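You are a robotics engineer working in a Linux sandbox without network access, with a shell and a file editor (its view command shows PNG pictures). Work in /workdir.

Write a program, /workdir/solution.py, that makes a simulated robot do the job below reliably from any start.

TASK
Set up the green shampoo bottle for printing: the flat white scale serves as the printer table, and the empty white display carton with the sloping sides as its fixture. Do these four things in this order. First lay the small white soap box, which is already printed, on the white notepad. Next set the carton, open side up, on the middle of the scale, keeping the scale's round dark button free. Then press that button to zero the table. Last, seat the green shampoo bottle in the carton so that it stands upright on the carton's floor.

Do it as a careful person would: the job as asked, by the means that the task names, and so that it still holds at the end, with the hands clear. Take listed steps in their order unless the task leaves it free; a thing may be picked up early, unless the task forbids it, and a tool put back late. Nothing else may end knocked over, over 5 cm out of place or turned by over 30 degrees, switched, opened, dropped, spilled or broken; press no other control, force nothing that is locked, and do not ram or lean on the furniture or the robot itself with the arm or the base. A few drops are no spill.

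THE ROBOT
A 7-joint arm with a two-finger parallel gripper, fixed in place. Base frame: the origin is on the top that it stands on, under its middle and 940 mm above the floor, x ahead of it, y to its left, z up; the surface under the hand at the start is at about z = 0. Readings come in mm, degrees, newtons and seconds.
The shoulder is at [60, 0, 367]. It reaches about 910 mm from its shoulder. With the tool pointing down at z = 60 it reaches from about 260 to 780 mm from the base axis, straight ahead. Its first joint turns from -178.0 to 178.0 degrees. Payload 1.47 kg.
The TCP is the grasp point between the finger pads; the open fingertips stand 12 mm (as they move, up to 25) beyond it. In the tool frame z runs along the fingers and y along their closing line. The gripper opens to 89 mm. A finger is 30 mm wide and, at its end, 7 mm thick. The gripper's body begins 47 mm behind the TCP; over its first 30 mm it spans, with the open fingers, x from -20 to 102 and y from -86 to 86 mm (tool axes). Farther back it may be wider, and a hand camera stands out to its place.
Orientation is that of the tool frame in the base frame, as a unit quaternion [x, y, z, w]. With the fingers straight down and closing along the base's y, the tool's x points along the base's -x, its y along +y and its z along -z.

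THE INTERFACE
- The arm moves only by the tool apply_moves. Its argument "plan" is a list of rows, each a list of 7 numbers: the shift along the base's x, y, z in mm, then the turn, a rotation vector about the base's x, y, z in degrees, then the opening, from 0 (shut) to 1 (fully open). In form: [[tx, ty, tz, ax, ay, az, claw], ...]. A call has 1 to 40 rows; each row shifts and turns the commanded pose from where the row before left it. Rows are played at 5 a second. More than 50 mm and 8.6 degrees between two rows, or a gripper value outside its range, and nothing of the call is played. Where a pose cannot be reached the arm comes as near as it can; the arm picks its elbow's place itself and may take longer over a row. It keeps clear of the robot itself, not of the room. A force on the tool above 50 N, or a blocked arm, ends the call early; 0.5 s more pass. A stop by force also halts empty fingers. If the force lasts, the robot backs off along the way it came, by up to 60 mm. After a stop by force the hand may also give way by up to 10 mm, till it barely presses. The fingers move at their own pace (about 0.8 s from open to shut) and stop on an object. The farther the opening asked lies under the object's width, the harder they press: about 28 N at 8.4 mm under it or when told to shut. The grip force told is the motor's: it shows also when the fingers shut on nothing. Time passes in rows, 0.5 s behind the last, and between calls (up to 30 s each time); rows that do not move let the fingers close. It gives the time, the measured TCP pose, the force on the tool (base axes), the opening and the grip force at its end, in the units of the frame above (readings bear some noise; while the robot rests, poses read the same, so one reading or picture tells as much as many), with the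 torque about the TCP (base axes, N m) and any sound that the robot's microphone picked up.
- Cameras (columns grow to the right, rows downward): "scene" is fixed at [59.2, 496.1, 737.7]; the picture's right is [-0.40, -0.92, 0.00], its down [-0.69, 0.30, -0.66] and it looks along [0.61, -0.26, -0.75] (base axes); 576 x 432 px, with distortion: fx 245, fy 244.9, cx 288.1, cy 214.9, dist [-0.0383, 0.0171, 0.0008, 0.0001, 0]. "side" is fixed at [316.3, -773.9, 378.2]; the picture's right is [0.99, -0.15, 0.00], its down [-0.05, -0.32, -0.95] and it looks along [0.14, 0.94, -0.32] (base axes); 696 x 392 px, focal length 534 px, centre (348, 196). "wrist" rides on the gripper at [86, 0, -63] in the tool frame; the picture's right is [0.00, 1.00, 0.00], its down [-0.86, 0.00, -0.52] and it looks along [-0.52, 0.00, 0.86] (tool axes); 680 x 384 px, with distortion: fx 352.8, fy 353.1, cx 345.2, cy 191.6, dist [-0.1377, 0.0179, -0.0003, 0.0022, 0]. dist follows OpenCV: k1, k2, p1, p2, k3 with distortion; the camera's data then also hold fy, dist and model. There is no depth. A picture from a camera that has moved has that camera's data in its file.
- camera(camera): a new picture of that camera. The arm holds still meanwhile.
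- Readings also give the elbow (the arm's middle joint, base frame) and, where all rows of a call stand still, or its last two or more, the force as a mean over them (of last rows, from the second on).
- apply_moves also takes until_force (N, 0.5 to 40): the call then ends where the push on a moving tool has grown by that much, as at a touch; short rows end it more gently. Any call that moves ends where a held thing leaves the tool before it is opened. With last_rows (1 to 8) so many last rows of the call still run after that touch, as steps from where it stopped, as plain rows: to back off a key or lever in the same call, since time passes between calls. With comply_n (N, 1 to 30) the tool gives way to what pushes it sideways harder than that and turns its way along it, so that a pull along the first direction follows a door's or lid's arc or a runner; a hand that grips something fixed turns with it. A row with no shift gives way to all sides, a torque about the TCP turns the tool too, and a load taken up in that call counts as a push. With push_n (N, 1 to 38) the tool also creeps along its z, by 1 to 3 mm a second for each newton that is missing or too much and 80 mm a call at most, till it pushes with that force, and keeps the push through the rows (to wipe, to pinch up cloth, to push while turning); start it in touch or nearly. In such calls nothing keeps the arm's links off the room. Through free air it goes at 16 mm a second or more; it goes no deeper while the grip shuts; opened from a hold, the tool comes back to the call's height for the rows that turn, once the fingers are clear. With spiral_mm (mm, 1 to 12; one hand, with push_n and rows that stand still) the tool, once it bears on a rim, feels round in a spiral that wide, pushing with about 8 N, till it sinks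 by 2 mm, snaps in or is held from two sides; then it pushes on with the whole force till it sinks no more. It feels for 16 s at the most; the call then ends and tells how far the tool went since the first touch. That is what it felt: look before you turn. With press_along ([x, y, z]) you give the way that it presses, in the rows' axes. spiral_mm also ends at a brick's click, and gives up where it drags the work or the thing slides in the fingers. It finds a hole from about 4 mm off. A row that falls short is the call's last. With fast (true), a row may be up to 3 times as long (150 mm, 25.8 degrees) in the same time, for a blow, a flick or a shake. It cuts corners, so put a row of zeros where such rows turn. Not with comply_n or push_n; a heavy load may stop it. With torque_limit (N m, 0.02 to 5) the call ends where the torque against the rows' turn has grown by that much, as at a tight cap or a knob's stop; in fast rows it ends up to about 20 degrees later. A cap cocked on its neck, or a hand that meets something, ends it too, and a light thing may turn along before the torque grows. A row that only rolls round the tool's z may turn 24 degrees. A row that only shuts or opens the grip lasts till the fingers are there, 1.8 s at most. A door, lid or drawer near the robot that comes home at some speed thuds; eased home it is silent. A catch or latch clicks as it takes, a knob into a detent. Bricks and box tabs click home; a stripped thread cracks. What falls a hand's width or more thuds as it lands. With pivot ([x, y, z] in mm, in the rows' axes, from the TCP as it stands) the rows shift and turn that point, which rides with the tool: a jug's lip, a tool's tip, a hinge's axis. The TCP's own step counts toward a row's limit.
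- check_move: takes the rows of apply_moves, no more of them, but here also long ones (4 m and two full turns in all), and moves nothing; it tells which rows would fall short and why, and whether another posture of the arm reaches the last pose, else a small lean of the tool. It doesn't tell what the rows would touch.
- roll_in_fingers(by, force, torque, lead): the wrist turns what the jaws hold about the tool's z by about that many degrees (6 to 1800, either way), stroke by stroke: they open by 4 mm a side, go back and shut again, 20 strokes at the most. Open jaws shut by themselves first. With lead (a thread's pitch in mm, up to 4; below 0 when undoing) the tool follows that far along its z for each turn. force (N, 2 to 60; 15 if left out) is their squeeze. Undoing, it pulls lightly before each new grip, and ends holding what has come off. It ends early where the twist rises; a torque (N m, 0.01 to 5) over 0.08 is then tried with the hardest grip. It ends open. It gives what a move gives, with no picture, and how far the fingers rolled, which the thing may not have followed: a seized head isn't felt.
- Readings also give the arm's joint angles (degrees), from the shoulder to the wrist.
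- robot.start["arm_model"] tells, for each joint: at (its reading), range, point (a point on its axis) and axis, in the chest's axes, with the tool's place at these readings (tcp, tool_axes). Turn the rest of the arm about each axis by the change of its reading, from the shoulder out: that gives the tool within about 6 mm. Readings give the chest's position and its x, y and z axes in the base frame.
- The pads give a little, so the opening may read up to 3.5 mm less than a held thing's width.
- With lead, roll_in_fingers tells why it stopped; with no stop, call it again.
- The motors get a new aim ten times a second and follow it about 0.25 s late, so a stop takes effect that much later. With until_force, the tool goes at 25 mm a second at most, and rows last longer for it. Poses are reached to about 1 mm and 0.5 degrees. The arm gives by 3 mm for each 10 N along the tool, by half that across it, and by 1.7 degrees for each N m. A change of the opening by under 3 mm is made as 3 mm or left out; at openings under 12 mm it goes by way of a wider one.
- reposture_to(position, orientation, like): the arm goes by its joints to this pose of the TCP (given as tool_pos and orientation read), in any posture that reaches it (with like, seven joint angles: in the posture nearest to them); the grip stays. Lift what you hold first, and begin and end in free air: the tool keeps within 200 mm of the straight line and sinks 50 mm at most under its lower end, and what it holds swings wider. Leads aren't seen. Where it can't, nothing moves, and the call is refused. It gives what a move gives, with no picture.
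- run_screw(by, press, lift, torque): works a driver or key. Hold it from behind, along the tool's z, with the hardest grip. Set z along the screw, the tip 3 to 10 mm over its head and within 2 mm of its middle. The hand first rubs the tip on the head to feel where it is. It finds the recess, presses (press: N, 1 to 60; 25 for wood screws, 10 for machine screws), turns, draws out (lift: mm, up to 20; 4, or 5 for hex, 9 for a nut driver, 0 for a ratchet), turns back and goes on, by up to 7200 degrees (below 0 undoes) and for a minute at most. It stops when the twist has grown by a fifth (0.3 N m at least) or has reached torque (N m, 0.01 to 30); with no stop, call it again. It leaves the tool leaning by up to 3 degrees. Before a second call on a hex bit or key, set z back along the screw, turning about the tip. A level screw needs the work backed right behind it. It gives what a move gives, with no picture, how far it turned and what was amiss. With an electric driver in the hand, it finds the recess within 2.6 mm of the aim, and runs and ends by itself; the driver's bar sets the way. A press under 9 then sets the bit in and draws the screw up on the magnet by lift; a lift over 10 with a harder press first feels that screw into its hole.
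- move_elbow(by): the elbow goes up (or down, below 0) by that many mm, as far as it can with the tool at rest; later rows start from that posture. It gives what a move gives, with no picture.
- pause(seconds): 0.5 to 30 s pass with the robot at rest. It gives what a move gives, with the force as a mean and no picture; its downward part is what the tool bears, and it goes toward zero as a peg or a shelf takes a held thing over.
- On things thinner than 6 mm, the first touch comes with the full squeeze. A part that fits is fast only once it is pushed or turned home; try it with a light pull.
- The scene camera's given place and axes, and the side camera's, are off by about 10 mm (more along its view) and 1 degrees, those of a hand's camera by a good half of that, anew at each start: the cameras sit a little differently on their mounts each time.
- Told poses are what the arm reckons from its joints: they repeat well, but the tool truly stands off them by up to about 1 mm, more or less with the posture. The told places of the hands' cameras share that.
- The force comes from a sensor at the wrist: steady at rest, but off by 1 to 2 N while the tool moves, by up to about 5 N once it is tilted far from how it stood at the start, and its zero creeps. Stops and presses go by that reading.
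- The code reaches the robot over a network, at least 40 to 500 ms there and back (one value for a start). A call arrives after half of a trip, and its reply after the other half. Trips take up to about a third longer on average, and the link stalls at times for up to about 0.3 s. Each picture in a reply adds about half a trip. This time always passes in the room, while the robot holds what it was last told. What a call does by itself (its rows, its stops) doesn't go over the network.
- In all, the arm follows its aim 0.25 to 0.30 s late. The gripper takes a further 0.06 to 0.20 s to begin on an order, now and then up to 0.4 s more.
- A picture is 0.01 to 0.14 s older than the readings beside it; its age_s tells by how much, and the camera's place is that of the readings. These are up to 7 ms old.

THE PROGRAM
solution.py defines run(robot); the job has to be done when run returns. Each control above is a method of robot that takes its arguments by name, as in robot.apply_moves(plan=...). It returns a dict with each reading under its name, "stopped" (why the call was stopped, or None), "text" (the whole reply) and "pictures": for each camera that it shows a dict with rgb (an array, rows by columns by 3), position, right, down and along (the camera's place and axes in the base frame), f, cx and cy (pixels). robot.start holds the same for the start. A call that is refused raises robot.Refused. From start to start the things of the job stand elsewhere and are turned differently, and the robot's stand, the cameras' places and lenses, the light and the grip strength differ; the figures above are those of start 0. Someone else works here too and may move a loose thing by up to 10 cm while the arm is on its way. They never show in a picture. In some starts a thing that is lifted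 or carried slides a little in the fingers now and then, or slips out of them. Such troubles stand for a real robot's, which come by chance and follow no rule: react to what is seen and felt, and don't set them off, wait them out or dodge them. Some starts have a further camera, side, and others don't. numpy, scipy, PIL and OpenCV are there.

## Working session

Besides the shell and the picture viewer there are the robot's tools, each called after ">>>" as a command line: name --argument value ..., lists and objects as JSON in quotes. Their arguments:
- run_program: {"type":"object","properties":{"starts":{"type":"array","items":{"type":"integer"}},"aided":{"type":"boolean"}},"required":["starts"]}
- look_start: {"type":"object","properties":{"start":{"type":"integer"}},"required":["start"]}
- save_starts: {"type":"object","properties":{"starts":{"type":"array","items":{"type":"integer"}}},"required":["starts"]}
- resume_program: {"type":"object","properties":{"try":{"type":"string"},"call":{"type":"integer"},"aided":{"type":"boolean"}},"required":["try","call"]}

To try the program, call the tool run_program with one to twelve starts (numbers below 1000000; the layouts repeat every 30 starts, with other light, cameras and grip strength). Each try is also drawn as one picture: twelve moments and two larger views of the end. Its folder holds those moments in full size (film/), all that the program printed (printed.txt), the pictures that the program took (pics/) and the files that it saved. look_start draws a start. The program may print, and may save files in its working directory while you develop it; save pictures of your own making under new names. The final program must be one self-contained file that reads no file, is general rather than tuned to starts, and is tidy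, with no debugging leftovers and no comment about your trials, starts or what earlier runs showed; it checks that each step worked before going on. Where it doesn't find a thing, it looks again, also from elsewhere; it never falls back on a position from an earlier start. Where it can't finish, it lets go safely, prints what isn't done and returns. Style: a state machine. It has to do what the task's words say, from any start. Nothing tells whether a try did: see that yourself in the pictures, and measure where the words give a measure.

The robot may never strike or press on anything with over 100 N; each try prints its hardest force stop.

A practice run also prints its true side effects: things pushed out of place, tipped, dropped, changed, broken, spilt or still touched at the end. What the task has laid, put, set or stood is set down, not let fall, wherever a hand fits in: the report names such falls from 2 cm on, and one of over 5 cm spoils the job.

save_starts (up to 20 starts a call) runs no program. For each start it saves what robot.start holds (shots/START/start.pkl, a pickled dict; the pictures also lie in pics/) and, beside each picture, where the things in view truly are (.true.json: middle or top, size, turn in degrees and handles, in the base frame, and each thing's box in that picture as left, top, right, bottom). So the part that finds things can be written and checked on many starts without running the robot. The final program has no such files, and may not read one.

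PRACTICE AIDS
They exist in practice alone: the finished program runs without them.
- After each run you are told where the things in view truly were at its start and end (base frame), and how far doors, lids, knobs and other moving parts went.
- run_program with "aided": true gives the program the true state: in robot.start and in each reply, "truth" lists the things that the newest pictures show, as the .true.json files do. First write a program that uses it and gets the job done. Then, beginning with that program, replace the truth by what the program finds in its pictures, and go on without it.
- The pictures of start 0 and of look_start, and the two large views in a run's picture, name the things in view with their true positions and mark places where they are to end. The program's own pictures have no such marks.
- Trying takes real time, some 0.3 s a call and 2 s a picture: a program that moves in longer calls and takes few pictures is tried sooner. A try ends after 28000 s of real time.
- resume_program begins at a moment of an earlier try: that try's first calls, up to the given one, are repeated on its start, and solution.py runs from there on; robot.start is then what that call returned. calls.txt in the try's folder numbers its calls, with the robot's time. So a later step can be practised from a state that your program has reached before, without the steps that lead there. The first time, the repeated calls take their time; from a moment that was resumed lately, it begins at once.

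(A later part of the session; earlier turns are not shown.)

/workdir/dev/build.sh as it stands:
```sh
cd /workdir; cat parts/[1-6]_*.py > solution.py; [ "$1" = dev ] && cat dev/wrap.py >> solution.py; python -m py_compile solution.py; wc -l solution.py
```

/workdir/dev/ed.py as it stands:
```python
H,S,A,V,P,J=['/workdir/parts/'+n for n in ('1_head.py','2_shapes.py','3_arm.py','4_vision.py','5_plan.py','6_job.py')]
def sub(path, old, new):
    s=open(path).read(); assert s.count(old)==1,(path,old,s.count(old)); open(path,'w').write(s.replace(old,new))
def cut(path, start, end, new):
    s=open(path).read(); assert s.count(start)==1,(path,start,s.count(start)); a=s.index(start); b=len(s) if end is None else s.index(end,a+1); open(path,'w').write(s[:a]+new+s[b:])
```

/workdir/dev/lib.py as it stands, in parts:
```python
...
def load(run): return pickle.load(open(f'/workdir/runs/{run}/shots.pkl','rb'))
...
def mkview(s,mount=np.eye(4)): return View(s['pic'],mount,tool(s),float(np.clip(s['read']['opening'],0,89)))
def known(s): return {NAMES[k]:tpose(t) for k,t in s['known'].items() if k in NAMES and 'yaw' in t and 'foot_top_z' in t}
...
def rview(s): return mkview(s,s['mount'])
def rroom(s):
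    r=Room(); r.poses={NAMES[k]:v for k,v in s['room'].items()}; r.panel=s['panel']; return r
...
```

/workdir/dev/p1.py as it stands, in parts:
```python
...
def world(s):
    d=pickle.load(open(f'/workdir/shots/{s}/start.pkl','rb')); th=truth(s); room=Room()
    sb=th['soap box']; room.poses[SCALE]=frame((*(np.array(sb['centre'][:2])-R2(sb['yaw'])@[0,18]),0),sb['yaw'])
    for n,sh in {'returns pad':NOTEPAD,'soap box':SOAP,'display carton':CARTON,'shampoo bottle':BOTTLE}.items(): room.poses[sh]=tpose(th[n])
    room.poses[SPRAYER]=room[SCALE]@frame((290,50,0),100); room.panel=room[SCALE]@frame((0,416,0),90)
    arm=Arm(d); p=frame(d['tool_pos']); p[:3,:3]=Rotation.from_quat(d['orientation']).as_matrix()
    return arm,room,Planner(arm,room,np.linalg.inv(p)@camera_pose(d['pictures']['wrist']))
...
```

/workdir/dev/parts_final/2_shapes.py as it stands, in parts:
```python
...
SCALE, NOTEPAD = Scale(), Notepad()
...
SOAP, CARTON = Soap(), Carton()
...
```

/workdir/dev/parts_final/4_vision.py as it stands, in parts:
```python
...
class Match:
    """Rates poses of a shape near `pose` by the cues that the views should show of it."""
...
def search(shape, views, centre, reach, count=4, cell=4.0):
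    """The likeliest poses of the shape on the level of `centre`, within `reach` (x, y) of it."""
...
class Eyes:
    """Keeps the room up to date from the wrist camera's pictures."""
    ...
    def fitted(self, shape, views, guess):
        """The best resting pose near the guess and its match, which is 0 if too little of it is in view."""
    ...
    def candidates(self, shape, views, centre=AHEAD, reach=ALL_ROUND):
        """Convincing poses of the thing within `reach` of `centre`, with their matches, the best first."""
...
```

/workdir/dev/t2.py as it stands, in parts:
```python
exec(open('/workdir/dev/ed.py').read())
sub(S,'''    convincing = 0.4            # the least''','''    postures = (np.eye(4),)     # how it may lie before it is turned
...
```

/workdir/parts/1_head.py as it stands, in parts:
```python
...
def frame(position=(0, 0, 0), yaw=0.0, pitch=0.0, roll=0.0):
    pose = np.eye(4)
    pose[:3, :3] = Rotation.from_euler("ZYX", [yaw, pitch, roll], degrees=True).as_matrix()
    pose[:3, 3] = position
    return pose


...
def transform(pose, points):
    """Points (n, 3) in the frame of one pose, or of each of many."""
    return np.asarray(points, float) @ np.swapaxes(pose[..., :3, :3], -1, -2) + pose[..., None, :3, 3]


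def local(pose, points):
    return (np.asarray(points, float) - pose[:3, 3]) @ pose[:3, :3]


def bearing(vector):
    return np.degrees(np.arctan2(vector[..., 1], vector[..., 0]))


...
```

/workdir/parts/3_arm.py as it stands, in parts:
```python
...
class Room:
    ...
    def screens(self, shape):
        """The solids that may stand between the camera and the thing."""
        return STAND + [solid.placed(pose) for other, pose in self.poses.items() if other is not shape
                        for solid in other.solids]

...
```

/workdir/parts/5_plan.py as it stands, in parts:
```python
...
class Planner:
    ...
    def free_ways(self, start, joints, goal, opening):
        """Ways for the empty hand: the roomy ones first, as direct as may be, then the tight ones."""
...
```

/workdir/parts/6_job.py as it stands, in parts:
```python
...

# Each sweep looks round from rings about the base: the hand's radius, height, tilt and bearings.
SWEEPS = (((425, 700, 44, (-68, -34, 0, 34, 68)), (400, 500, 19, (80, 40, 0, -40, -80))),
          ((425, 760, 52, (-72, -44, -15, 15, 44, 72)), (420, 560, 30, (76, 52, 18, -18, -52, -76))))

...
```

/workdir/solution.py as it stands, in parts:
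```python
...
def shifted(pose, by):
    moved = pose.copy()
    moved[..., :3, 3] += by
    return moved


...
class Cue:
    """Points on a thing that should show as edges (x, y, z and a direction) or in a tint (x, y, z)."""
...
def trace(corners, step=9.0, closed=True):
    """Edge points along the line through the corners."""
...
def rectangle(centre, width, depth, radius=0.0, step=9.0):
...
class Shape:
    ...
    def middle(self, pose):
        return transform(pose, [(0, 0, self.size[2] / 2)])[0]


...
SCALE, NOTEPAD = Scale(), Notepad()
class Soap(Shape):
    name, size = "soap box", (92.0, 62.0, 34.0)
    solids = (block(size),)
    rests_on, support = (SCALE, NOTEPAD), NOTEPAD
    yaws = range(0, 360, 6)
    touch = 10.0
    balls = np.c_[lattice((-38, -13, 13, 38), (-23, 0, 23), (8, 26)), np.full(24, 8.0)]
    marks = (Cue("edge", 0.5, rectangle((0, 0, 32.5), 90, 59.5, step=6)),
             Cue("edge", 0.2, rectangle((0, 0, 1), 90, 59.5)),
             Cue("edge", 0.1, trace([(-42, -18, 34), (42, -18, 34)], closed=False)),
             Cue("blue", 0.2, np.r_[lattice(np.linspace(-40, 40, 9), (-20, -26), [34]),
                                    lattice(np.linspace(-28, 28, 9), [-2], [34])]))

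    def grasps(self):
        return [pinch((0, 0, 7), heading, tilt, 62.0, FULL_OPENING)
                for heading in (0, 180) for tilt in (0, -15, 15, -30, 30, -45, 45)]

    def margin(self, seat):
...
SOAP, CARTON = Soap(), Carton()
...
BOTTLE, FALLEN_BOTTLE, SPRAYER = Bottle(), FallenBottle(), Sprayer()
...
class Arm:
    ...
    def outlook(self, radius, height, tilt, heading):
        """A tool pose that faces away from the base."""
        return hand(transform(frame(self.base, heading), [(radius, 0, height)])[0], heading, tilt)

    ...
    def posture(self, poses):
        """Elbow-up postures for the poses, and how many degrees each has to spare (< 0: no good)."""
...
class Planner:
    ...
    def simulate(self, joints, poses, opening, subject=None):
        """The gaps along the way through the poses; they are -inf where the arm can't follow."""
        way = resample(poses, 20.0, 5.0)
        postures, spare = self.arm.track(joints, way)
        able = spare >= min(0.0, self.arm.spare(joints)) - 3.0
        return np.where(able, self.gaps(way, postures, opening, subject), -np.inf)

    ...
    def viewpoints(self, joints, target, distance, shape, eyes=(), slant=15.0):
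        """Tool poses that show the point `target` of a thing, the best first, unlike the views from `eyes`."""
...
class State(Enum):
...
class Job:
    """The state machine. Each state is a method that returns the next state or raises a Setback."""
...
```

```bash
cd /workdir && cat > /tmp/e.py <<'EOF'
exec(open('/workdir/dev/ed.py').read())
sub(J,'''SWEEPS = (((425, 700, 44, (-68, -34, 0, 34, 68)), (400, 500, 19, (80, 40, 0, -40, -80))),
          ((425, 760, 52, (-72, -44, -15, 15, 44, 72)), (420, 560, 30, (76, 52, 18, -18, -52, -76))))''','''SWEEPS = (((405, 735, 44, (-68, -34, 0, 34, 68)), (355, 570, 15, (80, 40, 0, -40, -80))),
          ((415, 775, 52, (-72, -44, -15, 15, 44, 72)), (380, 650, 29, (76, 52, 18, -18, -52, -76))))''')
sub(J,'''# Each sweep looks round from rings about the base: the hand's radius, height, tilt and bearings.
''','''# Each sweep looks round from rings about the base: the hand's radius, height, tilt and bearings.
# The rings are tight because the wall has not been seen yet.
''')
EOF
python /tmp/e.py
cat > dev/s1.py <<'EOF'
exec(open('/workdir/dev/lib.py').read())
from multiprocessing import Pool
def one(run):
    sh=load(run); sv=[s for s in sh[:10] if s['tag'].startswith('survey')]
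    if len(sv)<9 or len(sh)<11 and 'panel' not in sh[-1]: return None
    nxt=sh[min(10,len(sh)-1)]
    if 'scale' not in nxt['room']: return None
    room=rroom(nxt); room.poses.pop(SOAP,None); room.panel=None
    views=[mkview(s,nxt['mount']) for s in sv]
    ey=Eyes(None,room,np.array([60.,0,0])); true=known(sv[-1]).get(SOAP)
    SOAP.convincing=0.3
    c=ey.candidates(SOAP,views)+ey.candidates(SOAP,views,transform(room[SCALE],[SCALE.pan])[0],ey.NEARBY)
    out=[]
    for p,m in c:
        ok=np.linalg.norm(p[:2,3]-true[:2,3])<12
        M=Match(SOAP,p,views,room.screens(SOAP)); parts=M.parts; per=[]
        for k,cue in enumerate(SOAP.marks):
            M.parts=[x for x in parts if x[1]==k]; per.append(M(p[None],1.8)[0]*M.full/cue.weight)
        out.append((ok,m,np.array(per),local(room[SCALE],p[:3,3])))
    return run,out
if __name__=='__main__':
    runs=[os.path.basename(os.path.dirname(f)) for f in sorted(glob.glob('/workdir/runs/*/shots.pkl')) if os.path.basename(os.path.dirname(f))[:3] in sys.argv[1].split(',')]
    with Pool(os.cpu_count()) as p:
        for r in p.imap(one,runs):
            if r is None: continue
            run,out=r; T=[o for o in out if o[0]]; F=[o for o in out if not o[0]]
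            f=lambda L:'-' if not L else (lambda o:f'{o[1]:.2f} {o[2]} at {o[3][:2].round()}')(max(L,key=lambda o:o[1]))
            print(run[:12].ljust(12),'T',f(T),' F',f(F),flush=True)
EOF
nproc; time python dev/s1.py 008,009,010,011,012,013,014,018
```

```text
2
008_start11  T 0.74 [0.79 0.46 0.74 0.93] at [-0. 18.]  F 0.51 [ 0.51  0.86 -0.01  0.44] at [193. -35.]
008_start12  T 0.69 [0.73 0.45 0.69 0.85] at [-0. 18.]  F 0.45 [0.46 0.82 0.01 0.26] at [193. -36.]
008_start4   T 0.70 [0.73 0.36 0.69 0.96] at [-0. 18.]  F 0.47 [0.47 0.82 0.02 0.36] at [193. -35.]
008_start8   T 0.73 [0.75 0.53 0.62 0.93] at [-0. 17.]  F 0.50 [ 0.47  0.86 -0.    0.44] at [194. -35.]
009_start2   T 0.69 [0.75 0.35 0.65 0.89] at [ 0. 17.]  F 0.55 [0.59 0.71 0.04 0.54] at [195. -36.]
010_start13  T 0.73 [0.76 0.4  0.83 0.93] at [-0. 18.]  F 0.54 [ 0.6   0.74 -0.    0.48] at [194. -35.]
010_start14  T 0.72 [0.74 0.45 0.75 0.94] at [ 0. 17.]  F 0.54 [0.6  0.81 0.03 0.39] at [194. -35.]
010_start15  T 0.60 [0.59 0.38 0.58 0.85] at [ 1. 17.]  F 0.47 [0.48 0.81 0.02 0.32] at [196. -41.]
010_start9   T 0.71 [0.75 0.4  0.79 0.87] at [-0. 18.]  F 0.53 [0.58 0.76 0.01 0.44] at [194. -35.]
011_start0   T 0.70 [0.73 0.33 0.73 0.95] at [-0. 17.]  F 0.50 [0.56 0.76 0.01 0.32] at [193. -36.]
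011_start1   T 0.70 [0.75 0.33 0.78 0.93] at [-0. 17.]  F 0.51 [0.59 0.76 0.01 0.29] at [193. -36.]
011_start3   T 0.70 [0.75 0.41 0.69 0.89] at [ 1. 17.]  F 0.52 [0.57 0.7  0.   0.45] at [194. -36.]
011_start5   T 0.75 [0.79 0.11 0.88 0.99] at [ 0. 18.]  F 0.52 [0.61 0.63 0.05 0.4 ] at [194. -35.]
012_start16  T 0.73 [0.74 0.51 0.7  0.94] at [-0. 17.]  F 0.51 [0.51 0.34 0.88 0.49] at [-990.  316.]
012_start17  T 0.65 [0.71 0.26 0.69 0.86] at [-0. 18.]  F 0.55 [ 0.54  0.69 -0.    0.73] at [193. -34.]
012_start18  T 0.74 [0.77 0.44 0.83 0.92] at [-0. 18.]  F 0.54 [0.61 0.8  0.01 0.38] at [193. -36.]
012_start19  T 0.65 [0.68 0.31 0.65 0.94] at [-0. 18.]  F 0.47 [0.53 0.69 0.   0.32] at [193. -37.]
013_start32  T 0.72 [0.78 0.29 0.83 0.92] at [ 0. 17.]  F 0.53 [ 0.6   0.66 -0.02  0.49] at [193. -36.]
013_start33  T 0.73 [0.79 0.43 0.78 0.86] at [ 0. 17.]  F 0.57 [ 0.62  0.81 -0.01  0.5 ] at [194. -36.]
013_start37  T 0.68 [0.69 0.39 0.69 0.95] at [-0. 18.]  F 0.49 [0.56 0.73 0.04 0.28] at [195. -36.]
013_start38  T 0.75 [0.78 0.48 0.82 0.88] at [ 0. 17.]  F 0.54 [0.6  0.79 0.01 0.38] at [193. -36.]
014_start62  T 0.72 [0.8  0.31 0.87 0.87] at [ 0. 17.]  F 0.56 [ 0.63  0.74 -0.02  0.49] at [194. -36.]
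014_start63  T 0.70 [0.76 0.31 0.76 0.9 ] at [ 0. 18.]  F 0.52 [0.57 0.64 0.01 0.56] at [194. -36.]
014_start67  T 0.65 [0.66 0.31 0.6  0.97] at [-0. 18.]  F 0.47 [ 0.5   0.71 -0.01  0.39] at [194. -36.]
014_start68  T 0.70 [0.73 0.43 0.71 0.88] at [-0. 17.]  F 0.48 [0.52 0.73 0.   0.36] at [193. -35.]
018_start36  T 0.69 [0.75 0.37 0.73 0.82] at [ 1. 17.]  F 0.47 [0.4  0.18 0.58 0.91] at [-908.  237.]
018_start40  T 0.70 [0.73 0.46 0.78 0.84] at [-0. 17.]  F 0.56 [ 0.56  0.87 -0.01  0.5 ] at [192. -36.]
018_start41  T 0.69 [0.73 0.38 0.64 0.92] at [-0. 17.]  F 0.48 [ 0.49  0.7  -0.02  0.47] at [193. -36.]
018_start43  T 0.71 [0.76 0.41 0.77 0.84] at [-0. 18.]  F 0.51 [ 0.58  0.74 -0.    0.39] at [193. -35.]
real	1m27.024s
user	2m37.995s
sys	0m8.393s
```

```bash
cd /workdir && cat > dev/s2.py <<'EOF'
exec(open('/workdir/dev/lib.py').read())
from multiprocessing import Pool
W=[(0.5,0.2,0.1,0.2),(0.5,0.1,0.2,0.2)]
def one(run):
    sh=load(run); res=[]
    idx=[i for i,s in enumerate(sh) if s['tag'] in('plan soap box','check soap box','approach soap box') and 'soap box' in s['room']]
    for i in idx:
        s=sh[i]; room=rroom(s); true=known(s).get(SOAP); v=[rview(s)]
        if true is None or not any(t['name']=='soap box' for t in s['truth'] or []): continue
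        ey=Eyes(None,room,np.array([60.,0,0]))
        if np.linalg.norm(room[SOAP][:2,3]-true[:2,3])>10: continue
        row=[]
        for w in W:
            for c,x in zip(SOAP.marks,w): c.weight=x
            p,m=ey.fitted(SOAP,v,room[SOAP]@frame((3,-2,0),2))
            row.append((m,np.linalg.norm(p[:2,3]-true[:2,3]),abs((bearing(p[:3,0])-bearing(true[:3,0])+90)%180-90)))
        res.append((s['tag'].split()[0],row))
    return res
if __name__=='__main__':
    runs=[os.path.basename(os.path.dirname(f)) for f in sorted(glob.glob('/workdir/runs/*/shots.pkl')) if os.path.basename(os.path.dirname(f))[:3] in sys.argv[1].split(',')]
    with Pool(2) as p: R=sum(p.map(one,runs),[])
    for tag in ('plan','approach','check'):
        A=np.array([r for t,r in R if t==tag]); 
        for k in range(2):
            B=A[:,k]; B=B[B[:,0]>0]; print(tag,W[k],len(B),len(A),'match',np.percentile(B[:,0],(0,5,50)),'pos',np.percentile(B[:,1],(50,95,100)),'yaw',np.percentile(B[:,2],(50,95,100)))
EOF
time python dev/s2.py 008,009,010,011,012,013,014,018
```

```text
plan (0.5, 0.2, 0.1, 0.2) 103 148 match [0.49 0.54 0.69] pos [1.61 3.13 4.17] yaw [0.22 0.72 0.85]
plan (0.5, 0.1, 0.2, 0.2) 103 148 match [0.51 0.57 0.7 ] pos [1.52 3.08 4.19] yaw [0.22 0.74 1.09]
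approach (0.5, 0.2, 0.1, 0.2) 71 71 match [0.48 0.53 0.59] pos [1.68 3.67 4.71] yaw [0.21 0.52 0.84]
approach (0.5, 0.1, 0.2, 0.2) 71 71 match [0.51 0.55 0.6 ] pos [1.64 3.74 4.91] yaw [0.21 0.57 0.65]
check (0.5, 0.2, 0.1, 0.2) 58 58 match [0.43 0.47 0.62] pos [1.54 2.57 2.98] yaw [0.29 0.77 0.97]
check (0.5, 0.1, 0.2, 0.2) 58 58 match [0.46 0.49 0.63] pos [1.43 2.52 2.77] yaw [0.3  0.64 0.9 ]
real	0m53.388s
user	1m25.598s
sys	0m10.060s
```

```bash
cd /workdir && cat > /tmp/e.py <<'EOF'
exec(open('/workdir/dev/ed.py').read())
sub(S,'''Cue("edge", 0.2, rectangle((0, 0, 1), 90, 59.5)),
             Cue("edge", 0.1, trace(''','''Cue("edge", 0.1, rectangle((0, 0, 1), 90, 59.5)),
             Cue("edge", 0.2, trace(''')
EOF
python /tmp/e.py
cat > dev/p4.py <<'EOF'
exec(open('/workdir/dev/p1.py').read().split("if __name__")[0])
# from every sweep end (and each close view) can the next close view be reached?
for s,closer in [(17,0),(17,18),(27,0),(27,50),(8,0),(20,0),(16,0),(0,0)]:
    arm,room,pl=world(s)
    if closer:
        d=-closer*room.panel[:3,0]; room.panel=shifted(room.panel,d); room.poses={k:shifted(v,d) for k,v in room.poses.items()}
    o=f'{s} {closer}:'; t0=time.time()
    for r,h,t,b in ((355,570,15,80),(355,570,15,-80),(380,650,29,76),(400,500,19,80)):
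        start=arm.outlook(r,h,t,b); q=arm.posture(start[None])[0][0]; o+=' |'
        for sh in (SCALE,NOTEPAD,CARTON,BOTTLE):
            res='NONE'
            for k,g in enumerate(pl.viewpoints(q,sh.middle(room[sh]),330,sh)):
                w=next(pl.free_ways(start,q,g,89),None)
                if w is not None: res=f'{k}/{len(w)}/{pl.simulate(q,[start,*w],89).min():.0f}'; break
            o+=' '+res
    print(o,round(time.time()-t0),flush=True)
EOF
python dev/p4.py; bash dev/build.sh dev; cat >> solution.py <<'EOF'
Job.choose=lambda self: State.END
EOF
```

```text
17 0: | 0/45/69 0/45/69 0/45/61 0/45/68 | 0/1/129 0/1/197 0/17/67 0/17/135 | 0/45/67 0/45/68 0/45/61 0/45/67 | 0/45/69 0/45/69 0/45/61 0/45/68 23
17 18: | 0/45/51 0/45/51 0/45/43 0/45/50 | 0/1/129 0/1/207 0/17/67 0/17/135 | 0/45/49 0/45/49 0/45/43 0/45/49 | 0/45/50 0/45/51 0/45/43 0/45/50 30
27 0: | 0/17/43 0/17/80 0/45/108 0/45/88 | 0/17/163 0/1/121 0/17/111 0/1/76 | 0/17/42 0/17/61 0/45/108 0/45/88 | 0/17/35 0/17/82 0/45/108 0/45/88 21
27 50: | 0/45/70 0/45/70 0/45/77 0/45/56 | 0/17/163 0/1/119 0/17/110 0/1/78 | 0/45/70 0/45/70 0/45/76 0/45/55 | 0/45/70 0/45/70 0/45/77 0/45/56 28
8 0: | 0/1/81 0/17/78 0/17/45 0/1/76 | 0/17/159 0/1/187 0/17/153 0/17/101 | 0/1/87 0/17/84 0/17/45 0/1/83 | 0/1/45 0/17/43 0/17/38 0/1/40 15
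20 0: | 0/1/82 0/17/76 0/17/37 0/17/60 | 0/17/162 0/17/60 0/17/174 0/17/50 | 0/1/87 0/17/82 0/17/40 0/1/82 | 0/1/46 0/1/49 0/17/38 0/1/39 15
16 0: | 0/17/61 0/17/100 0/17/68 0/17/92 | 0/17/182 0/1/113 0/17/139 0/17/105 | 0/17/50 0/17/100 0/1/139 0/17/90 | 0/17/48 0/17/100 0/1/139 0/17/77 18
0 0: | 0/17/104 0/17/115 0/17/55 0/17/52 | 0/17/182 0/17/63 0/17/156 0/17/128 | 0/17/91 0/17/115 0/17/55 0/17/48 | 0/17/91 0/1/114 0/17/55 0/17/53 16
1805 solution.py
```

>>> run_program --starts '[77,57,50,51,52,53,54,55,56,58,59,70]' --aided true

```text
start 77: the program ran to its end; ended at 73 s after 41 calls; force stops 0; side effects: none; picture: runs/026_start77/film.png
truly, at the start (base frame, mm): soap box middle [529.0, -390.0, 35.0], turned -45.0 degrees; returns pad middle [141.0, -341.0, 3.0], turned 147.0 degrees; display carton middle [604.0, -103.0, 48.0], turned -157.0 degrees; kitchen scale pan top [529.0, -390.0, 18.0], turned -45.0 degrees; kitchen scale tare button middle [494.0, -503.0, 19.0], slid to -0.0 (shut 0.0, open 2.0); shampoo bottle middle [670.0, -301.0, 91.0], turned -139.0 degrees; kitchen scale middle [516.0, -403.0, 9.0], turned -45.0 degrees
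truly, at the end (base frame, mm): soap box middle [529.0, -390.0, 35.0], turned -45.0 degrees; returns pad middle [141.0, -341.0, 3.0], turned 147.0 degrees; display carton middle [604.0, -103.0, 48.0], turned -157.0 degrees; kitchen scale pan top [529.0, -390.0, 18.0], turned -45.0 degrees; kitchen scale tare button middle [494.0, -503.0, 19.0], slid to -0.0 (shut 0.0, open 2.0); shampoo bottle middle [670.0, -301.0, 91.0], turned -139.0 degrees; kitchen scale middle [516.0, -403.0, 9.0], turned -45.0 degrees; sponge middle [630.0, -565.0, 16.0]; spray bottle trigger middle [736.0, -602.0, 225.0], turned to -0.0 degrees (shut 0.0, open 20.0); spray bottle middle [757.0, -572.0, 135.0], turned 55.0 degrees
truly, parts that move: kitchen scale tare button slides from 0 (shut) to 2 (open) mm: -0 at the start, -0 to -0 on the way, -0 at the end; spray bottle trigger turns from 0 (shut) to 20 (open) degrees: -0 at the start, -0 to -0 on the way, -0 at the end

start 57: the program ran to its end; ended at 78 s after 42 calls; force stops 0; side effects: none; picture: runs/026_start57/film.png
truly, at the start (base frame, mm): soap box middle [148.0, -400.0, 35.0], turned -90.0 degrees; returns pad middle [97.0, -210.0, 3.0], turned -13.0 degrees; display carton middle [481.0, -395.0, 48.0], turned 176.0 degrees; kitchen scale pan top [148.0, -400.0, 18.0], turned -90.0 degrees; kitchen scale tare button middle [44.0, -455.0, 19.0], slid to -0.0 (shut 0.0, open 2.0); shampoo bottle middle [367.0, -634.0, 91.0], turned 48.0 degrees; display carton top [481.0, -395.0, 3.0], turned 176.0 degrees; black cloth mask pack middle [366.0, 8.0, 27.0], turned 9.0 degrees; pink and green mask pack middle [410.0, 5.0, 22.0], turned 106.0 degrees; kids mask pack middle [387.0, -28.0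, 6.0], turned 76.0 degrees; kids mask pack middle [432.0, 152.0, 45.0], turned 26.0 degrees; kids mask pack middle [412.0, 199.0, 67.0], turned 97.0 degrees; kids mask pack middle [438.0, 206.0, 57.0], turned 89.0 degrees; black cloth mask pack middle [403.0, 186.0, 31.0], turned 58.0 degrees; kids mask pack middle [460.0, 189.0, 21.0], turned 10.0 degrees
truly, at the end (base frame, mm): soap box middle [148.0, -400.0, 35.0], turned -90.0 degrees; returns pad middle [97.0, -210.0, 3.0], turned -13.0 degrees; display carton middle [481.0, -395.0, 48.0], turned 176.0 degrees; kitchen scale pan top [148.0, -400.0, 18.0], turned -90.0 degrees; kitchen scale tare button middle [44.0, -455.0, 19.0], slid to -0.0 (shut 0.0, open 2.0); shampoo bottle middle [367.0, -634.0, 91.0], turned 48.0 degrees; display carton top [481.0, -395.0, 3.0], turned 176.0 degrees; kitchen scale middle [130.0, -400.0, 9.0], turned -90.0 degrees; sponge middle [95.0, -595.0, 16.0]; spray bottle trigger middle [144.0, -696.0, 225.0], turned to -0.0 degrees (shut 0.0, open 20.0); spray bottle middle [180.0, -690.0, 135.0], turned 10.0 degrees; kids mask pack middle [387.0, -28.0, 6.0], turned 76.0 degrees; black cloth mask pack middle [366.0, 8.0, 27.0], turned 9.0 degrees; pink and green mask pack middle [410.0, 5.0, 22.0], turned 106.0 degrees
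truly, parts that move: kitchen scale tare button slides from 0 (shut) to 2 (open) mm: -0 at the start, -0 to -0 on the way, -0 at the end; spray bottle trigger turns from 0 (shut) to 20 (open) degrees: -0 at the start, -0 to -0 on the way, -0 at the end

start 50: the program ran to its end; ended at 96 s after 43 calls; force stops 0; side effects: none; picture: runs/026_start50/film.png
truly, at the start (base frame, mm): soap box middle [550.0, 98.0, 35.0], turned 0.0 degrees; returns pad middle [257.0, 89.0, 3.0], turned -113.0 degrees; display carton middle [577.0, 327.0, 48.0], turned -24.0 degrees; kitchen scale pan top [550.0, 98.0, 18.0], turned 0.0 degrees; kitchen scale tare button middle [605.0, -6.0, 19.0], slid to -0.0 (shut 0.0, open 2.0); shampoo bottle middle [790.0, 431.0, 91.0], turned 154.0 degrees; display carton top [577.0, 327.0, 3.0], turned -24.0 degrees; black cloth mask pack middle [142.0, 316.0, 27.0], turned 99.0 degrees; pink and green mask pack middle [145.0, 360.0, 22.0], turned -164.0 degrees; kids mask pack middle [178.0, 337.0, 6.0], turned 166.0 degrees; kids mask pack middle [-2.0, 382.0, 45.0], turned 116.0 degrees; kids mask pack middle [-49.0, 362.0, 67.0], turned -173.0 degrees; black cloth mask pack middle [-36.0, 353.0, 31.0], turned 148.0 degrees; kids mask pack middle [-56.0, 388.0, 57.0], turned 179.0 degrees
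truly, at the end (base frame, mm): soap box middle [550.0, 98.0, 35.0], turned 0.0 degrees; returns pad middle [257.0, 89.0, 3.0], turned -113.0 degrees; display carton middle [577.0, 327.0, 48.0], turned -24.0 degrees; kitchen scale pan top [550.0, 98.0, 18.0], turned 0.0 degrees; kitchen scale tare button middle [605.0, -6.0, 19.0], slid to -0.0 (shut 0.0, open 2.0); shampoo bottle middle [790.0, 431.0, 91.0], turned 154.0 degrees; display carton top [577.0, 327.0, 3.0], turned -24.0 degrees; kitchen scale middle [550.0, 80.0, 9.0], turned 0.0 degrees; sponge middle [745.0, 45.0, 16.0]; spray bottle trigger middle [846.0, 94.0, 225.0], turned to -0.0 degrees (shut 0.0, open 20.0); spray bottle middle [840.0, 130.0, 135.0], turned 100.0 degrees
truly, parts that move: kitchen scale tare button slides from 0 (shut) to 2 (open) mm: -0 at the start, -0 to -0 on the way, -0 at the end; spray bottle trigger turns from 0 (shut) to 20 (open) degrees: -0 at the start, -0 to -0 on the way, -0 at the end

start 51: the program ran to its end; ended at 98 s after 43 calls; force stops 0; side effects: none; picture: runs/026_start51/film.png
truly, at the start (base frame, mm): soap box middle [494.0, -143.0, 35.0], turned -45.0 degrees; returns pad middle [178.0, -183.0, 3.0], turned -176.0 degrees; display carton middle [640.0, 18.0, 48.0], turned -126.0 degrees; kitchen scale pan top [494.0, -143.0, 18.0], turned -45.0 degrees; kitchen scale tare button middle [459.0, -255.0, 19.0], slid to -0.0 (shut 0.0, open 2.0); shampoo bottle middle [825.0, -143.0, 91.0], turned -23.0 degrees; display carton top [640.0, 18.0, 3.0], turned -126.0 degrees; black cloth mask pack middle [359.0, 300.0, 27.0], turned 54.0 degrees; kids mask pack middle [399.0, 289.0, 6.0], turned 121.0 degrees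; pink and green mask pack middle [393.0, 329.0, 22.0], turned 151.0 degrees; kids mask pack middle [304.0, 449.0, 45.0], turned 71.0 degrees; kids mask pack middle [257.0, 468.0, 67.0], turned 142.0 degrees; black cloth mask pack middle [259.0, 452.0, 31.0], turned 103.0 degrees; kids mask pack middle [270.0, 490.0, 57.0], turned 134.0 degrees; kids mask pack middle [298.0, 494.0, 21.0], turned 55.0 degrees
truly, at the end (base frame, mm): soap box middle [494.0, -143.0, 35.0], turned -45.0 degrees; returns pad middle [178.0, -183.0, 3.0], turned -176.0 degrees; display carton middle [640.0, 18.0, 48.0], turned -126.0 degrees; kitchen scale pan top [494.0, -143.0, 18.0], turned -45.0 degrees; kitchen scale tare button middle [459.0, -255.0, 19.0], slid to -0.0 (shut 0.0, open 2.0); shampoo bottle middle [825.0, -143.0, 91.0], turned -23.0 degrees; display carton top [640.0, 18.0, 3.0], turned -126.0 degrees; kitchen scale middle [481.0, -155.0, 9.0], turned -45.0 degrees; black cloth mask pack middle [359.0, 300.0, 27.0], turned 54.0 degrees; kids mask pack middle [399.0, 289.0, 6.0], turned 121.0 degrees; sponge middle [594.0, -318.0, 16.0]; pink and green mask pack middle [393.0, 329.0, 22.0], turned 151.0 degrees; spray bottle trigger middle [700.0, -355.0, 225.0], turned to -0.0 degrees (shut 0.0, open 20.0); spray bottle middle [721.0, -325.0, 135.0], turned 55.0 degrees
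truly, parts that move: kitchen scale tare button slides from 0 (shut) to 2 (open) mm: -0 at the start, -0 to -0 on the way, -0 at the end; spray bottle trigger turns from 0 (shut) to 20 (open) degrees: -0 at the start, -0 to -0 on the way, -0 at the end

start 52: the program ran to its end; ended at 87 s after 42 calls; force stops 0; side effects: none; picture: runs/026_start52/film.png
truly, at the start (base frame, mm): soap box middle [458.0, -107.0, 35.0], turned -45.0 degrees; returns pad middle [208.0, 154.0, 3.0], turned -148.0 degrees; display carton middle [690.0, 67.0, 48.0], turned -147.0 degrees; kitchen scale pan top [458.0, -107.0, 18.0], turned -45.0 degrees; kitchen scale tare button middle [424.0, -220.0, 19.0], slid to -0.0 (shut 0.0, open 2.0); shampoo bottle middle [754.0, -175.0, 91.0], turned 143.0 degrees; display carton top [690.0, 67.0, 3.0], turned -147.0 degrees; kitchen scale middle [446.0, -120.0, 9.0], turned -45.0 degrees; spray bottle trigger middle [665.0, -320.0, 225.0], turned to -0.0 degrees (shut 0.0, open 20.0); sponge middle [559.0, -283.0, 16.0]; spray bottle middle [686.0, -290.0, 135.0], turned 55.0 degrees
truly, at the end (base frame, mm): soap box middle [458.0, -107.0, 35.0], turned -45.0 degrees; returns pad middle [208.0, 154.0, 3.0], turned -148.0 degrees; display carton middle [690.0, 67.0, 48.0], turned -147.0 degrees; kitchen scale pan top [458.0, -107.0, 18.0], turned -45.0 degrees; kitchen scale tare button middle [424.0, -220.0, 19.0], slid to -0.0 (shut 0.0, open 2.0); shampoo bottle middle [754.0, -175.0, 91.0], turned 143.0 degrees; display carton top [690.0, 67.0, 3.0], turned -147.0 degrees; kitchen scale middle [446.0, -120.0, 9.0], turned -45.0 degrees; sponge middle [559.0, -283.0, 16.0]; spray bottle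 trigger middle [665.0, -320.0, 225.0], turned to -0.0 degrees (shut 0.0, open 20.0); spray bottle middle [686.0, -290.0, 135.0], turned 55.0 degrees; black cloth mask pack middle [323.0, 335.0, 27.0], turned 54.0 degrees; kids mask pack middle [364.0, 324.0, 6.0], turned 121.0 degrees
truly, parts that move: kitchen scale tare button slides from 0 (shut) to 2 (open) mm: -0 at the start, -0 to -0 on the way, -0 at the end; spray bottle trigger turns from 0 (shut) to 20 (open) degrees: -0 at the start, -0 to -0 on the way, -0 at the end

start 53: the program ran to its end; ended at 92 s after 43 calls; force stops 0; side effects: none; picture: runs/026_start53/film.png
truly, at the start (base frame, mm): soap box middle [500.0, 248.0, 35.0], turned 0.0 degrees; returns pad middle [267.0, 195.0, 3.0], turned 64.0 degrees; display carton middle [314.0, 532.0, 48.0], turned 174.0 degrees; kitchen scale pan top [500.0, 248.0, 18.0], turned 0.0 degrees; kitchen scale tare button middle [555.0, 144.0, 19.0], slid to -0.0 (shut 0.0, open 2.0); shampoo bottle middle [613.0, 478.0, 91.0], turned 139.0 degrees; kitchen scale middle [500.0, 230.0, 9.0], turned 0.0 degrees; sponge middle [695.0, 195.0, 16.0]; spray bottle trigger middle [796.0, 244.0, 225.0], turned to -0.0 degrees (shut 0.0, open 20.0)
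truly, at the end (base frame, mm): soap box middle [500.0, 248.0, 35.0], turned 0.0 degrees; returns pad middle [267.0, 195.0, 3.0], turned 64.0 degrees; display carton middle [314.0, 532.0, 48.0], turned 174.0 degrees; kitchen scale pan top [500.0, 248.0, 18.0], turned 0.0 degrees; kitchen scale tare button middle [555.0, 144.0, 19.0], slid to -0.0 (shut 0.0, open 2.0); shampoo bottle middle [613.0, 478.0, 91.0], turned 139.0 degrees; kitchen scale middle [500.0, 230.0, 9.0], turned 0.0 degrees; sponge middle [695.0, 195.0, 16.0]; spray bottle trigger middle [796.0, 244.0, 225.0], turned to -0.0 degrees (shut 0.0, open 20.0); spray bottle middle [790.0, 280.0, 135.0], turned 100.0 degrees; kids mask pack middle [128.0, 487.0, 6.0], turned 166.0 degrees; black cloth mask pack middle [92.0, 466.0, 27.0], turned 99.0 degrees
truly, parts that move: kitchen scale tare button slides from 0 (shut) to 2 (open) mm: -0 at the start, -0 to -0 on the way, -0 at the end; spray bottle trigger turns from 0 (shut) to 20 (open) degrees: -0 at the start, -0 to -0 on the way, -0 at the end

start 54: the program ran to its end; ended at 82 s after 39 calls; force stops 0; side effects: none; picture: runs/026_start54/film.png
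truly, at the start (base frame, mm): soap box middle [500.0, 148.0, 35.0], turned 0.0 degrees; returns pad middle [253.0, -108.0, 3.0], turned 178.0 degrees; display carton middle [373.0, 361.0, 48.0], turned -79.0 degrees; kitchen scale pan top [500.0, 148.0, 18.0], turned 0.0 degrees; kitchen scale tare button middle [555.0, 44.0, 19.0], slid to -0.0 (shut 0.0, open 2.0); shampoo bottle middle [731.0, 450.0, 91.0], turned 102.0 degrees; display carton top [373.0, 361.0, 3.0], turned -79.0 degrees; black cloth mask pack middle [92.0, 366.0, 27.0], turned 99.0 degrees; kids mask pack middle [128.0, 387.0, 6.0], turned 166.0 degrees; pink and green mask pack middle [95.0, 410.0, 22.0], turned -164.0 degrees; kids mask pack middle [-52.0, 432.0, 45.0], turned 116.0 degrees; kids mask pack middle [-99.0, 412.0, 67.0], turned -173.0 degrees; black cloth mask pack middle [-86.0, 403.0, 31.0], turned 148.0 degrees; kids mask pack middle [-106.0, 438.0, 57.0], turned 179.0 degrees
truly, at the end (base frame, mm): soap box middle [500.0, 148.0, 35.0], turned 0.0 degrees; returns pad middle [253.0, -108.0, 3.0], turned 178.0 degrees; display carton middle [373.0, 361.0, 48.0], turned -79.0 degrees; kitchen scale pan top [500.0, 148.0, 18.0], turned 0.0 degrees; kitchen scale tare button middle [555.0, 44.0, 19.0], slid to -0.0 (shut 0.0, open 2.0); shampoo bottle middle [731.0, 450.0, 91.0], turned 102.0 degrees; display carton top [373.0, 361.0, 3.0], turned -79.0 degrees; kitchen scale middle [500.0, 130.0, 9.0], turned 0.0 degrees; sponge middle [695.0, 95.0, 16.0]; spray bottle trigger middle [796.0, 144.0, 225.0], turned to -0.0 degrees (shut 0.0, open 20.0); spray bottle middle [790.0, 180.0, 135.0], turned 100.0 degrees; kids mask pack middle [128.0, 387.0, 6.0], turned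 166.0 degrees; black cloth mask pack middle [92.0, 366.0, 27.0], turned 99.0 degrees
truly, parts that move: kitchen scale tare button slides from 0 (shut) to 2 (open) mm: -0 at the start, -0 to -0 on the way, -0 at the end; spray bottle trigger turns from 0 (shut) to 20 (open) degrees: -0 at the start, -0 to -0 on the way, -0 at the end

start 55: the program ran to its end; ended at 91 s after 42 calls; force stops 0; side effects: none; picture: runs/026_start55/film.png
truly, at the start (base frame, mm): soap box middle [450.0, 248.0, 35.0], turned 0.0 degrees; returns pad middle [212.0, 253.0, 3.0], turned -101.0 degrees; display carton middle [441.0, 454.0, 48.0], turned -101.0 degrees; kitchen scale pan top [450.0, 248.0, 18.0], turned 0.0 degrees; kitchen scale tare button middle [505.0, 144.0, 19.0], slid to -0.0 (shut 0.0, open 2.0); shampoo bottle middle [652.0, 502.0, 91.0], turned -158.0 degrees; display carton top [441.0, 454.0, 3.0], turned -101.0 degrees; kitchen scale middle [450.0, 230.0, 9.0], turned 0.0 degrees; spray bottle trigger middle [746.0, 244.0, 225.0], turned to -0.0 degrees (shut 0.0, open 20.0); sponge middle [645.0, 195.0, 16.0]; spray bottle middle [740.0, 280.0, 135.0], turned 100.0 degrees
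truly, at the end (base frame, mm): soap box middle [450.0, 248.0, 35.0], turned 0.0 degrees; returns pad middle [212.0, 253.0, 3.0], turned -101.0 degrees; display carton middle [441.0, 454.0, 48.0], turned -101.0 degrees; kitchen scale pan top [450.0, 248.0, 18.0], turned 0.0 degrees; kitchen scale tare button middle [505.0, 144.0, 19.0], slid to -0.0 (shut 0.0, open 2.0); shampoo bottle middle [652.0, 502.0, 91.0], turned -158.0 degrees; display carton top [441.0, 454.0, 3.0], turned -101.0 degrees; kitchen scale middle [450.0, 230.0, 9.0], turned 0.0 degrees; sponge middle [645.0, 195.0, 16.0]; spray bottle trigger middle [746.0, 244.0, 225.0], turned to -0.0 degrees (shut 0.0, open 20.0); spray bottle middle [740.0, 280.0, 135.0], turned 100.0 degrees; kids mask pack middle [78.0, 487.0, 6.0], turned 166.0 degrees; black cloth mask pack middle [42.0, 466.0, 27.0], turned 99.0 degrees
truly, parts that move: kitchen scale tare button slides from 0 (shut) to 2 (open) mm: -0 at the start, -0 to -0 on the way, -0 at the end; spray bottle trigger turns from 0 (shut) to 20 (open) degrees: -0 at the start, -0 to -0 on the way, -0 at the end

start 56: the program ran to its end; ended at 82 s after 42 calls; force stops 0; side effects: none; picture: runs/026_start56/film.png
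truly, at the start (base frame, mm): soap box middle [500.0, 148.0, 35.0], turned 0.0 degrees; returns pad middle [288.0, -92.0, 3.0], turned -13.0 degrees; display carton middle [321.0, 432.0, 48.0], turned 172.0 degrees; kitchen scale pan top [500.0, 148.0, 18.0], turned 0.0 degrees; kitchen scale tare button middle [555.0, 44.0, 19.0], slid to -0.0 (shut 0.0, open 2.0); shampoo bottle middle [603.0, 523.0, 91.0], turned 176.0 degrees; kitchen scale middle [500.0, 130.0, 9.0], turned 0.0 degrees; spray bottle trigger middle [796.0, 144.0, 225.0], turned to -0.0 degrees (shut 0.0, open 20.0); sponge middle [695.0, 95.0, 16.0]; spray bottle middle [790.0, 180.0, 135.0], turned 100.0 degrees
truly, at the end (base frame, mm): soap box middle [500.0, 148.0, 35.0], turned 0.0 degrees; returns pad middle [288.0, -92.0, 3.0], turned -13.0 degrees; display carton middle [321.0, 432.0, 48.0], turned 172.0 degrees; kitchen scale pan top [500.0, 148.0, 18.0], turned 0.0 degrees; kitchen scale tare button middle [555.0, 44.0, 19.0], slid to -0.0 (shut 0.0, open 2.0); shampoo bottle middle [603.0, 523.0, 91.0], turned 176.0 degrees; kitchen scale middle [500.0, 130.0, 9.0], turned 0.0 degrees; sponge middle [695.0, 95.0, 16.0]; spray bottle trigger middle [796.0, 144.0, 225.0], turned to -0.0 degrees (shut 0.0, open 20.0); spray bottle middle [790.0, 180.0, 135.0], turned 100.0 degrees; kids mask pack middle [128.0, 387.0, 6.0], turned 166.0 degrees; black cloth mask pack middle [92.0, 366.0, 27.0], turned 99.0 degrees
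truly, parts that move: kitchen scale tare button slides from 0 (shut) to 2 (open) mm: -0 at the start, -0 to -0 on the way, -0 at the end; spray bottle trigger turns from 0 (shut) to 20 (open) degrees: -0 at the start, -0 to -0 on the way, -0 at the end

start 58: the program ran to its end; ended at 92 s after 42 calls; force stops 0; side effects: none; picture: runs/026_start58/film.png
truly, at the start (base frame, mm): soap box middle [529.0, -178.0, 35.0], turned -45.0 degrees; returns pad middle [218.0, 134.0, 3.0], turned 30.0 degrees; display carton middle [758.0, 26.0, 48.0], turned -129.0 degrees; kitchen scale pan top [529.0, -178.0, 18.0], turned -45.0 degrees; kitchen scale tare button middle [494.0, -290.0, 19.0], slid to -0.0 (shut 0.0, open 2.0); shampoo bottle middle [769.0, -206.0, 91.0], turned -12.0 degrees; display carton top [758.0, 26.0, 3.0], turned -129.0 degrees; black cloth mask pack middle [394.0, 264.0, 27.0], turned 54.0 degrees; kids mask pack middle [435.0, 254.0, 6.0], turned 121.0 degrees; pink and green mask pack middle [428.0, 294.0, 22.0], turned 151.0 degrees; kids mask pack middle [339.0, 413.0, 45.0], turned 71.0 degrees; kids mask pack middle [292.0, 432.0, 67.0], turned 142.0 degrees; black cloth mask pack middle [295.0, 417.0, 31.0], turned 103.0 degrees; kids mask pack middle [305.0, 455.0, 57.0], turned 134.0 degrees; kitchen scale middle [516.0, -191.0, 9.0], turned -45.0 degrees; kids mask pack middle [333.0, 459.0, 21.0], turned 55.0 degrees
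truly, at the end (base frame, mm): soap box middle [529.0, -178.0, 35.0], turned -45.0 degrees; returns pad middle [218.0, 134.0, 3.0], turned 30.0 degrees; display carton middle [758.0, 26.0, 48.0], turned -129.0 degrees; kitchen scale pan top [529.0, -178.0, 18.0], turned -45.0 degrees; kitchen scale tare button middle [494.0, -290.0, 19.0], slid to -0.0 (shut 0.0, open 2.0); shampoo bottle middle [769.0, -206.0, 91.0], turned -12.0 degrees; display carton top [758.0, 26.0, 3.0], turned -129.0 degrees; kitchen scale middle [516.0, -191.0, 9.0], turned -45.0 degrees; sponge middle [629.0, -353.0, 16.0]; spray bottle trigger middle [736.0, -390.0, 225.0], turned to -0.0 degrees (shut 0.0, open 20.0); spray bottle middle [757.0, -360.0, 135.0], turned 55.0 degrees
truly, parts that move: kitchen scale tare button slides from 0 (shut) to 2 (open) mm: -0 at the start, -0 to -0 on the way, -0 at the end; spray bottle trigger turns from 0 (shut) to 20 (open) degrees: -0 at the start, -0 to -0 on the way, -0 at the end

start 59: the program ran to its end; ended at 89 s after 43 calls; force stops 0; side effects: none; picture: runs/026_start59/film.png
truly, at the start (base frame, mm): soap box middle [450.0, 248.0, 35.0], turned 0.0 degrees; returns pad middle [211.0, 267.0, 3.0], turned 110.0 degrees; display carton middle [418.0, 564.0, 48.0], turned 74.0 degrees; kitchen scale pan top [450.0, 248.0, 18.0], turned 0.0 degrees; kitchen scale tare button middle [505.0, 144.0, 19.0], slid to -0.0 (shut 0.0, open 2.0); shampoo bottle middle [632.0, 489.0, 91.0], turned 41.0 degrees; kitchen scale middle [450.0, 230.0, 9.0], turned 0.0 degrees; spray bottle trigger middle [746.0, 244.0, 225.0], turned to -0.0 degrees (shut 0.0, open 20.0); sponge middle [645.0, 195.0, 16.0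]
truly, at the end (base frame, mm): soap box middle [450.0, 248.0, 35.0], turned 0.0 degrees; returns pad middle [211.0, 267.0, 3.0], turned 110.0 degrees; display carton middle [418.0, 564.0, 48.0], turned 74.0 degrees; kitchen scale pan top [450.0, 248.0, 18.0], turned 0.0 degrees; kitchen scale tare button middle [505.0, 144.0, 19.0], slid to -0.0 (shut 0.0, open 2.0); shampoo bottle middle [632.0, 489.0, 91.0], turned 41.0 degrees; kitchen scale middle [450.0, 230.0, 9.0], turned 0.0 degrees; sponge middle [645.0, 195.0, 16.0]; spray bottle trigger middle [746.0, 244.0, 225.0], turned to -0.0 degrees (shut 0.0, open 20.0); spray bottle middle [740.0, 280.0, 135.0], turned 100.0 degrees; kids mask pack middle [78.0, 487.0, 6.0], turned 166.0 degrees; black cloth mask pack middle [42.0, 466.0, 27.0], turned 99.0 degrees
truly, parts that move: kitchen scale tare button slides from 0 (shut) to 2 (open) mm: -0 at the start, -0 to -0 on the way, -0 at the end; spray bottle trigger turns from 0 (shut) to 20 (open) degrees: -0 at the start, -0 to -0 on the way, -0 at the end

start 70: the program ran to its end; ended at 89 s after 43 calls; force stops 0; side effects: none; picture: runs/026_start70/film.png
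truly, at the start (base frame, mm): soap box middle [750.0, 98.0, 35.0], turned 0.0 degrees; returns pad middle [312.0, 128.0, 3.0], turned 97.0 degrees; display carton middle [752.0, 345.0, 48.0], turned 80.0 degrees; kitchen scale pan top [750.0, 98.0, 18.0], turned 0.0 degrees; kitchen scale tare button middle [805.0, -6.0, 19.0], slid to -0.0 (shut 0.0, open 2.0); shampoo bottle middle [867.0, 471.0, 91.0], turned 112.0 degrees
truly, at the end (base frame, mm): soap box middle [750.0, 98.0, 35.0], turned 0.0 degrees; returns pad middle [312.0, 128.0, 3.0], turned 97.0 degrees; display carton middle [752.0, 345.0, 48.0], turned 80.0 degrees; kitchen scale pan top [750.0, 98.0, 18.0], turned 0.0 degrees; kitchen scale tare button middle [805.0, -6.0, 19.0], slid to -0.0 (shut 0.0, open 2.0); shampoo bottle middle [867.0, 471.0, 91.0], turned 112.0 degrees; kitchen scale middle [750.0, 80.0, 9.0], turned 0.0 degrees; sponge middle [945.0, 45.0, 16.0]; spray bottle trigger middle [1046.0, 94.0, 225.0], turned to -0.0 degrees (shut 0.0, open 20.0); spray bottle middle [1040.0, 130.0, 135.0], turned 100.0 degrees; black cloth mask pack middle [342.0, 316.0, 27.0], turned 99.0 degrees; kids mask pack middle [378.0, 337.0, 6.0], turned 166.0 degrees; pink and green mask pack middle [345.0, 360.0, 22.0], turned -164.0 degrees
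truly, parts that move: kitchen scale tare button slides from 0 (shut) to 2 (open) mm: -0 at the start, -0 to -0 on the way, -0 at the end; spray bottle trigger turns from 0 (shut) to 20 (open) degrees: -0 at the start, -0 to -0 on the way, -0 at the end
```

```bash
cd /workdir && for d in runs/026_*; do echo "== $d $(grep -c . $d/dev.txt)"; python - $d <<'EOF'
import re,sys
o=[]
for l in open(sys.argv[1]+'/dev.txt'):
    if 'cands' in l:
        n=l.split('cands ')[1].split(' [')[0][:5]; ms=re.findall(r'\], (0\.\d+)\)',l); e=re.search(r'err (\[.*?\])',l)
        o.append(f"{n} {'/'.join(ms[:2])} {e.group(1).replace('  ',' ') if e else ''}")
    elif 'panel' in l: o.append('panel '+' '.join(re.findall(r'\((-?[\d.]+)\)',l)) if 'None' not in l else 'panel None')
    elif 'SETBACK' in l or 'refused' in l or 'stop' in l or 'elbow' in l or 'False' in l: o.append('\n   '+l.strip())
    elif 'END' in l: o.append(l[l.index('pics'):].strip())
print(' | '.join(o))
EOF
done
```

```text
== runs/026_start50 19
spray 0.76  | shamp 0.8 [-1 1 0] | carto 0.6 [ 0 -1 0] | notep 0.7 [0 1 0] | soap  0.76/0.45 [-1 0 0] | soap  0.76/0.42 [-1 1 0] | panel -417.0 90.0 | pics 12 setbacks 0
== runs/026_start51 20

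   53.3    align False [0. 0. 0.] [0. 0. 0.] | spray 0.71  | shamp 0.82 [0 1 0] | carto 0.57 [-1 3 0] | notep 0.74 [0 1 0] | soap  0.78/0.59 [0 2 0] | soap  0.78/0.47 [0 2 0] | panel -415.0 89.9 | pics 12 setbacks 0
== runs/026_start52 18
spray 0.7 [-2 2 0] | shamp 0.82 [-3 -2 0] | carto 0.62 [-3 0 0] | notep 0.79 [-2 0 0] | soap  0.78/0.58 [-2 -1 0] | soap  0.78/0.47 [-2 -1 0] | panel -417.0 90.0 | pics 12 setbacks 0
== runs/026_start53 19
spray 0.76  | shamp 0.77 [1 0 0] | carto 0.59 [ 2 1 -1] | notep 0.79/0.48 [1 0 0] | soap  0.73/0.44 [1 0 0] | soap  0.73/0.43 [1 0 0] | panel -416.0 89.8 | pics 12 setbacks 0
== runs/026_start54 15
spray 0.73  | shamp 0.76 [-2 0 0] | carto 0.56 [-4 1 0] | notep 0.8 [-2 0 0] | soap  0.78/0.5 [-2 0 0] | soap  0.78/0.46 [-2 0 0] | panel -416.0 89.9 | pics 12 setbacks 0
== runs/026_start55 18
spray 0.74 [1 7 0] | shamp 0.73 [-1 4 0] | carto 0.53 [-3 4 0] | notep 0.8/0.58 [0 3 0] | soap  0.71/0.41 [0 4 0] | soap  0.71/0.43 [0 4 0] | panel -416.0 90.0 | pics 12 setbacks 0
== runs/026_start56 18
spray 0.75 [1 3 0] | shamp 0.82 [0 0 0] | carto 0.6 [0 2 0] | notep 0.88 [0 1 0] | soap  0.76/0.48 [0 0 0] | soap  0.76/0.42 [-1 0 0] | panel -416.0 89.9 | pics 12 setbacks 0
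== runs/026_start57 18
spray 0.68  | shamp 0.8 [2 0 0] | carto 0.53 [3 2 0] | notep 0.61 [3 0 0] | soap  0.73/0.48 [2 0 0] | soap  0.73/0.44 [2 0 0] | panel -428.0 90.1 | pics 12 setbacks 0
== runs/026_start58 18
spray 0.73/0.57  | shamp 0.81 [ 1 -2 0] | carto 0.59 [-1 0 0] | notep 0.76 [0 0 0] | soap  0.75/0.58 [ 0 -1 0] | soap  0.75/0.45 [ 0 -1 0] | panel -417.0 90.0 | pics 12 setbacks 0
== runs/026_start59 19
spray 0.71  | shamp 0.71 [ 0 -2 0] | carto 0.6 [ 2 -4 0] | notep 0.73/0.51 [ 0 -2 0] | soap  0.7/0.46 [ 0 -2 0] | soap  0.7/0.42 [ 0 -2 0] | panel -416.0 89.9 | pics 12 setbacks 0
== runs/026_start70 19
spray 0.79  | shamp 0.76 [-1 1 0] | carto 0.51 [ 2 1 -1] | notep 0.7 [0 1 0] | soap  0.71/0.46 [0 1 0] | soap  0.71/0.42 [0 1 0] | panel -417.0 90.1 | pics 12 setbacks 0
== runs/026_start77 17
spray 0.78/0.55  | shamp 0.8 [1 0 0] | carto 0.58/0.42 [-1 3 0] | notep 0.83/0.48 [ 0 -2 0] | soap  0.6/0.56 [-494 912 -18] | soap  0.71/0.42 [0 0 0] | panel -428.0 90.1 | pics 12 setbacks 0
```

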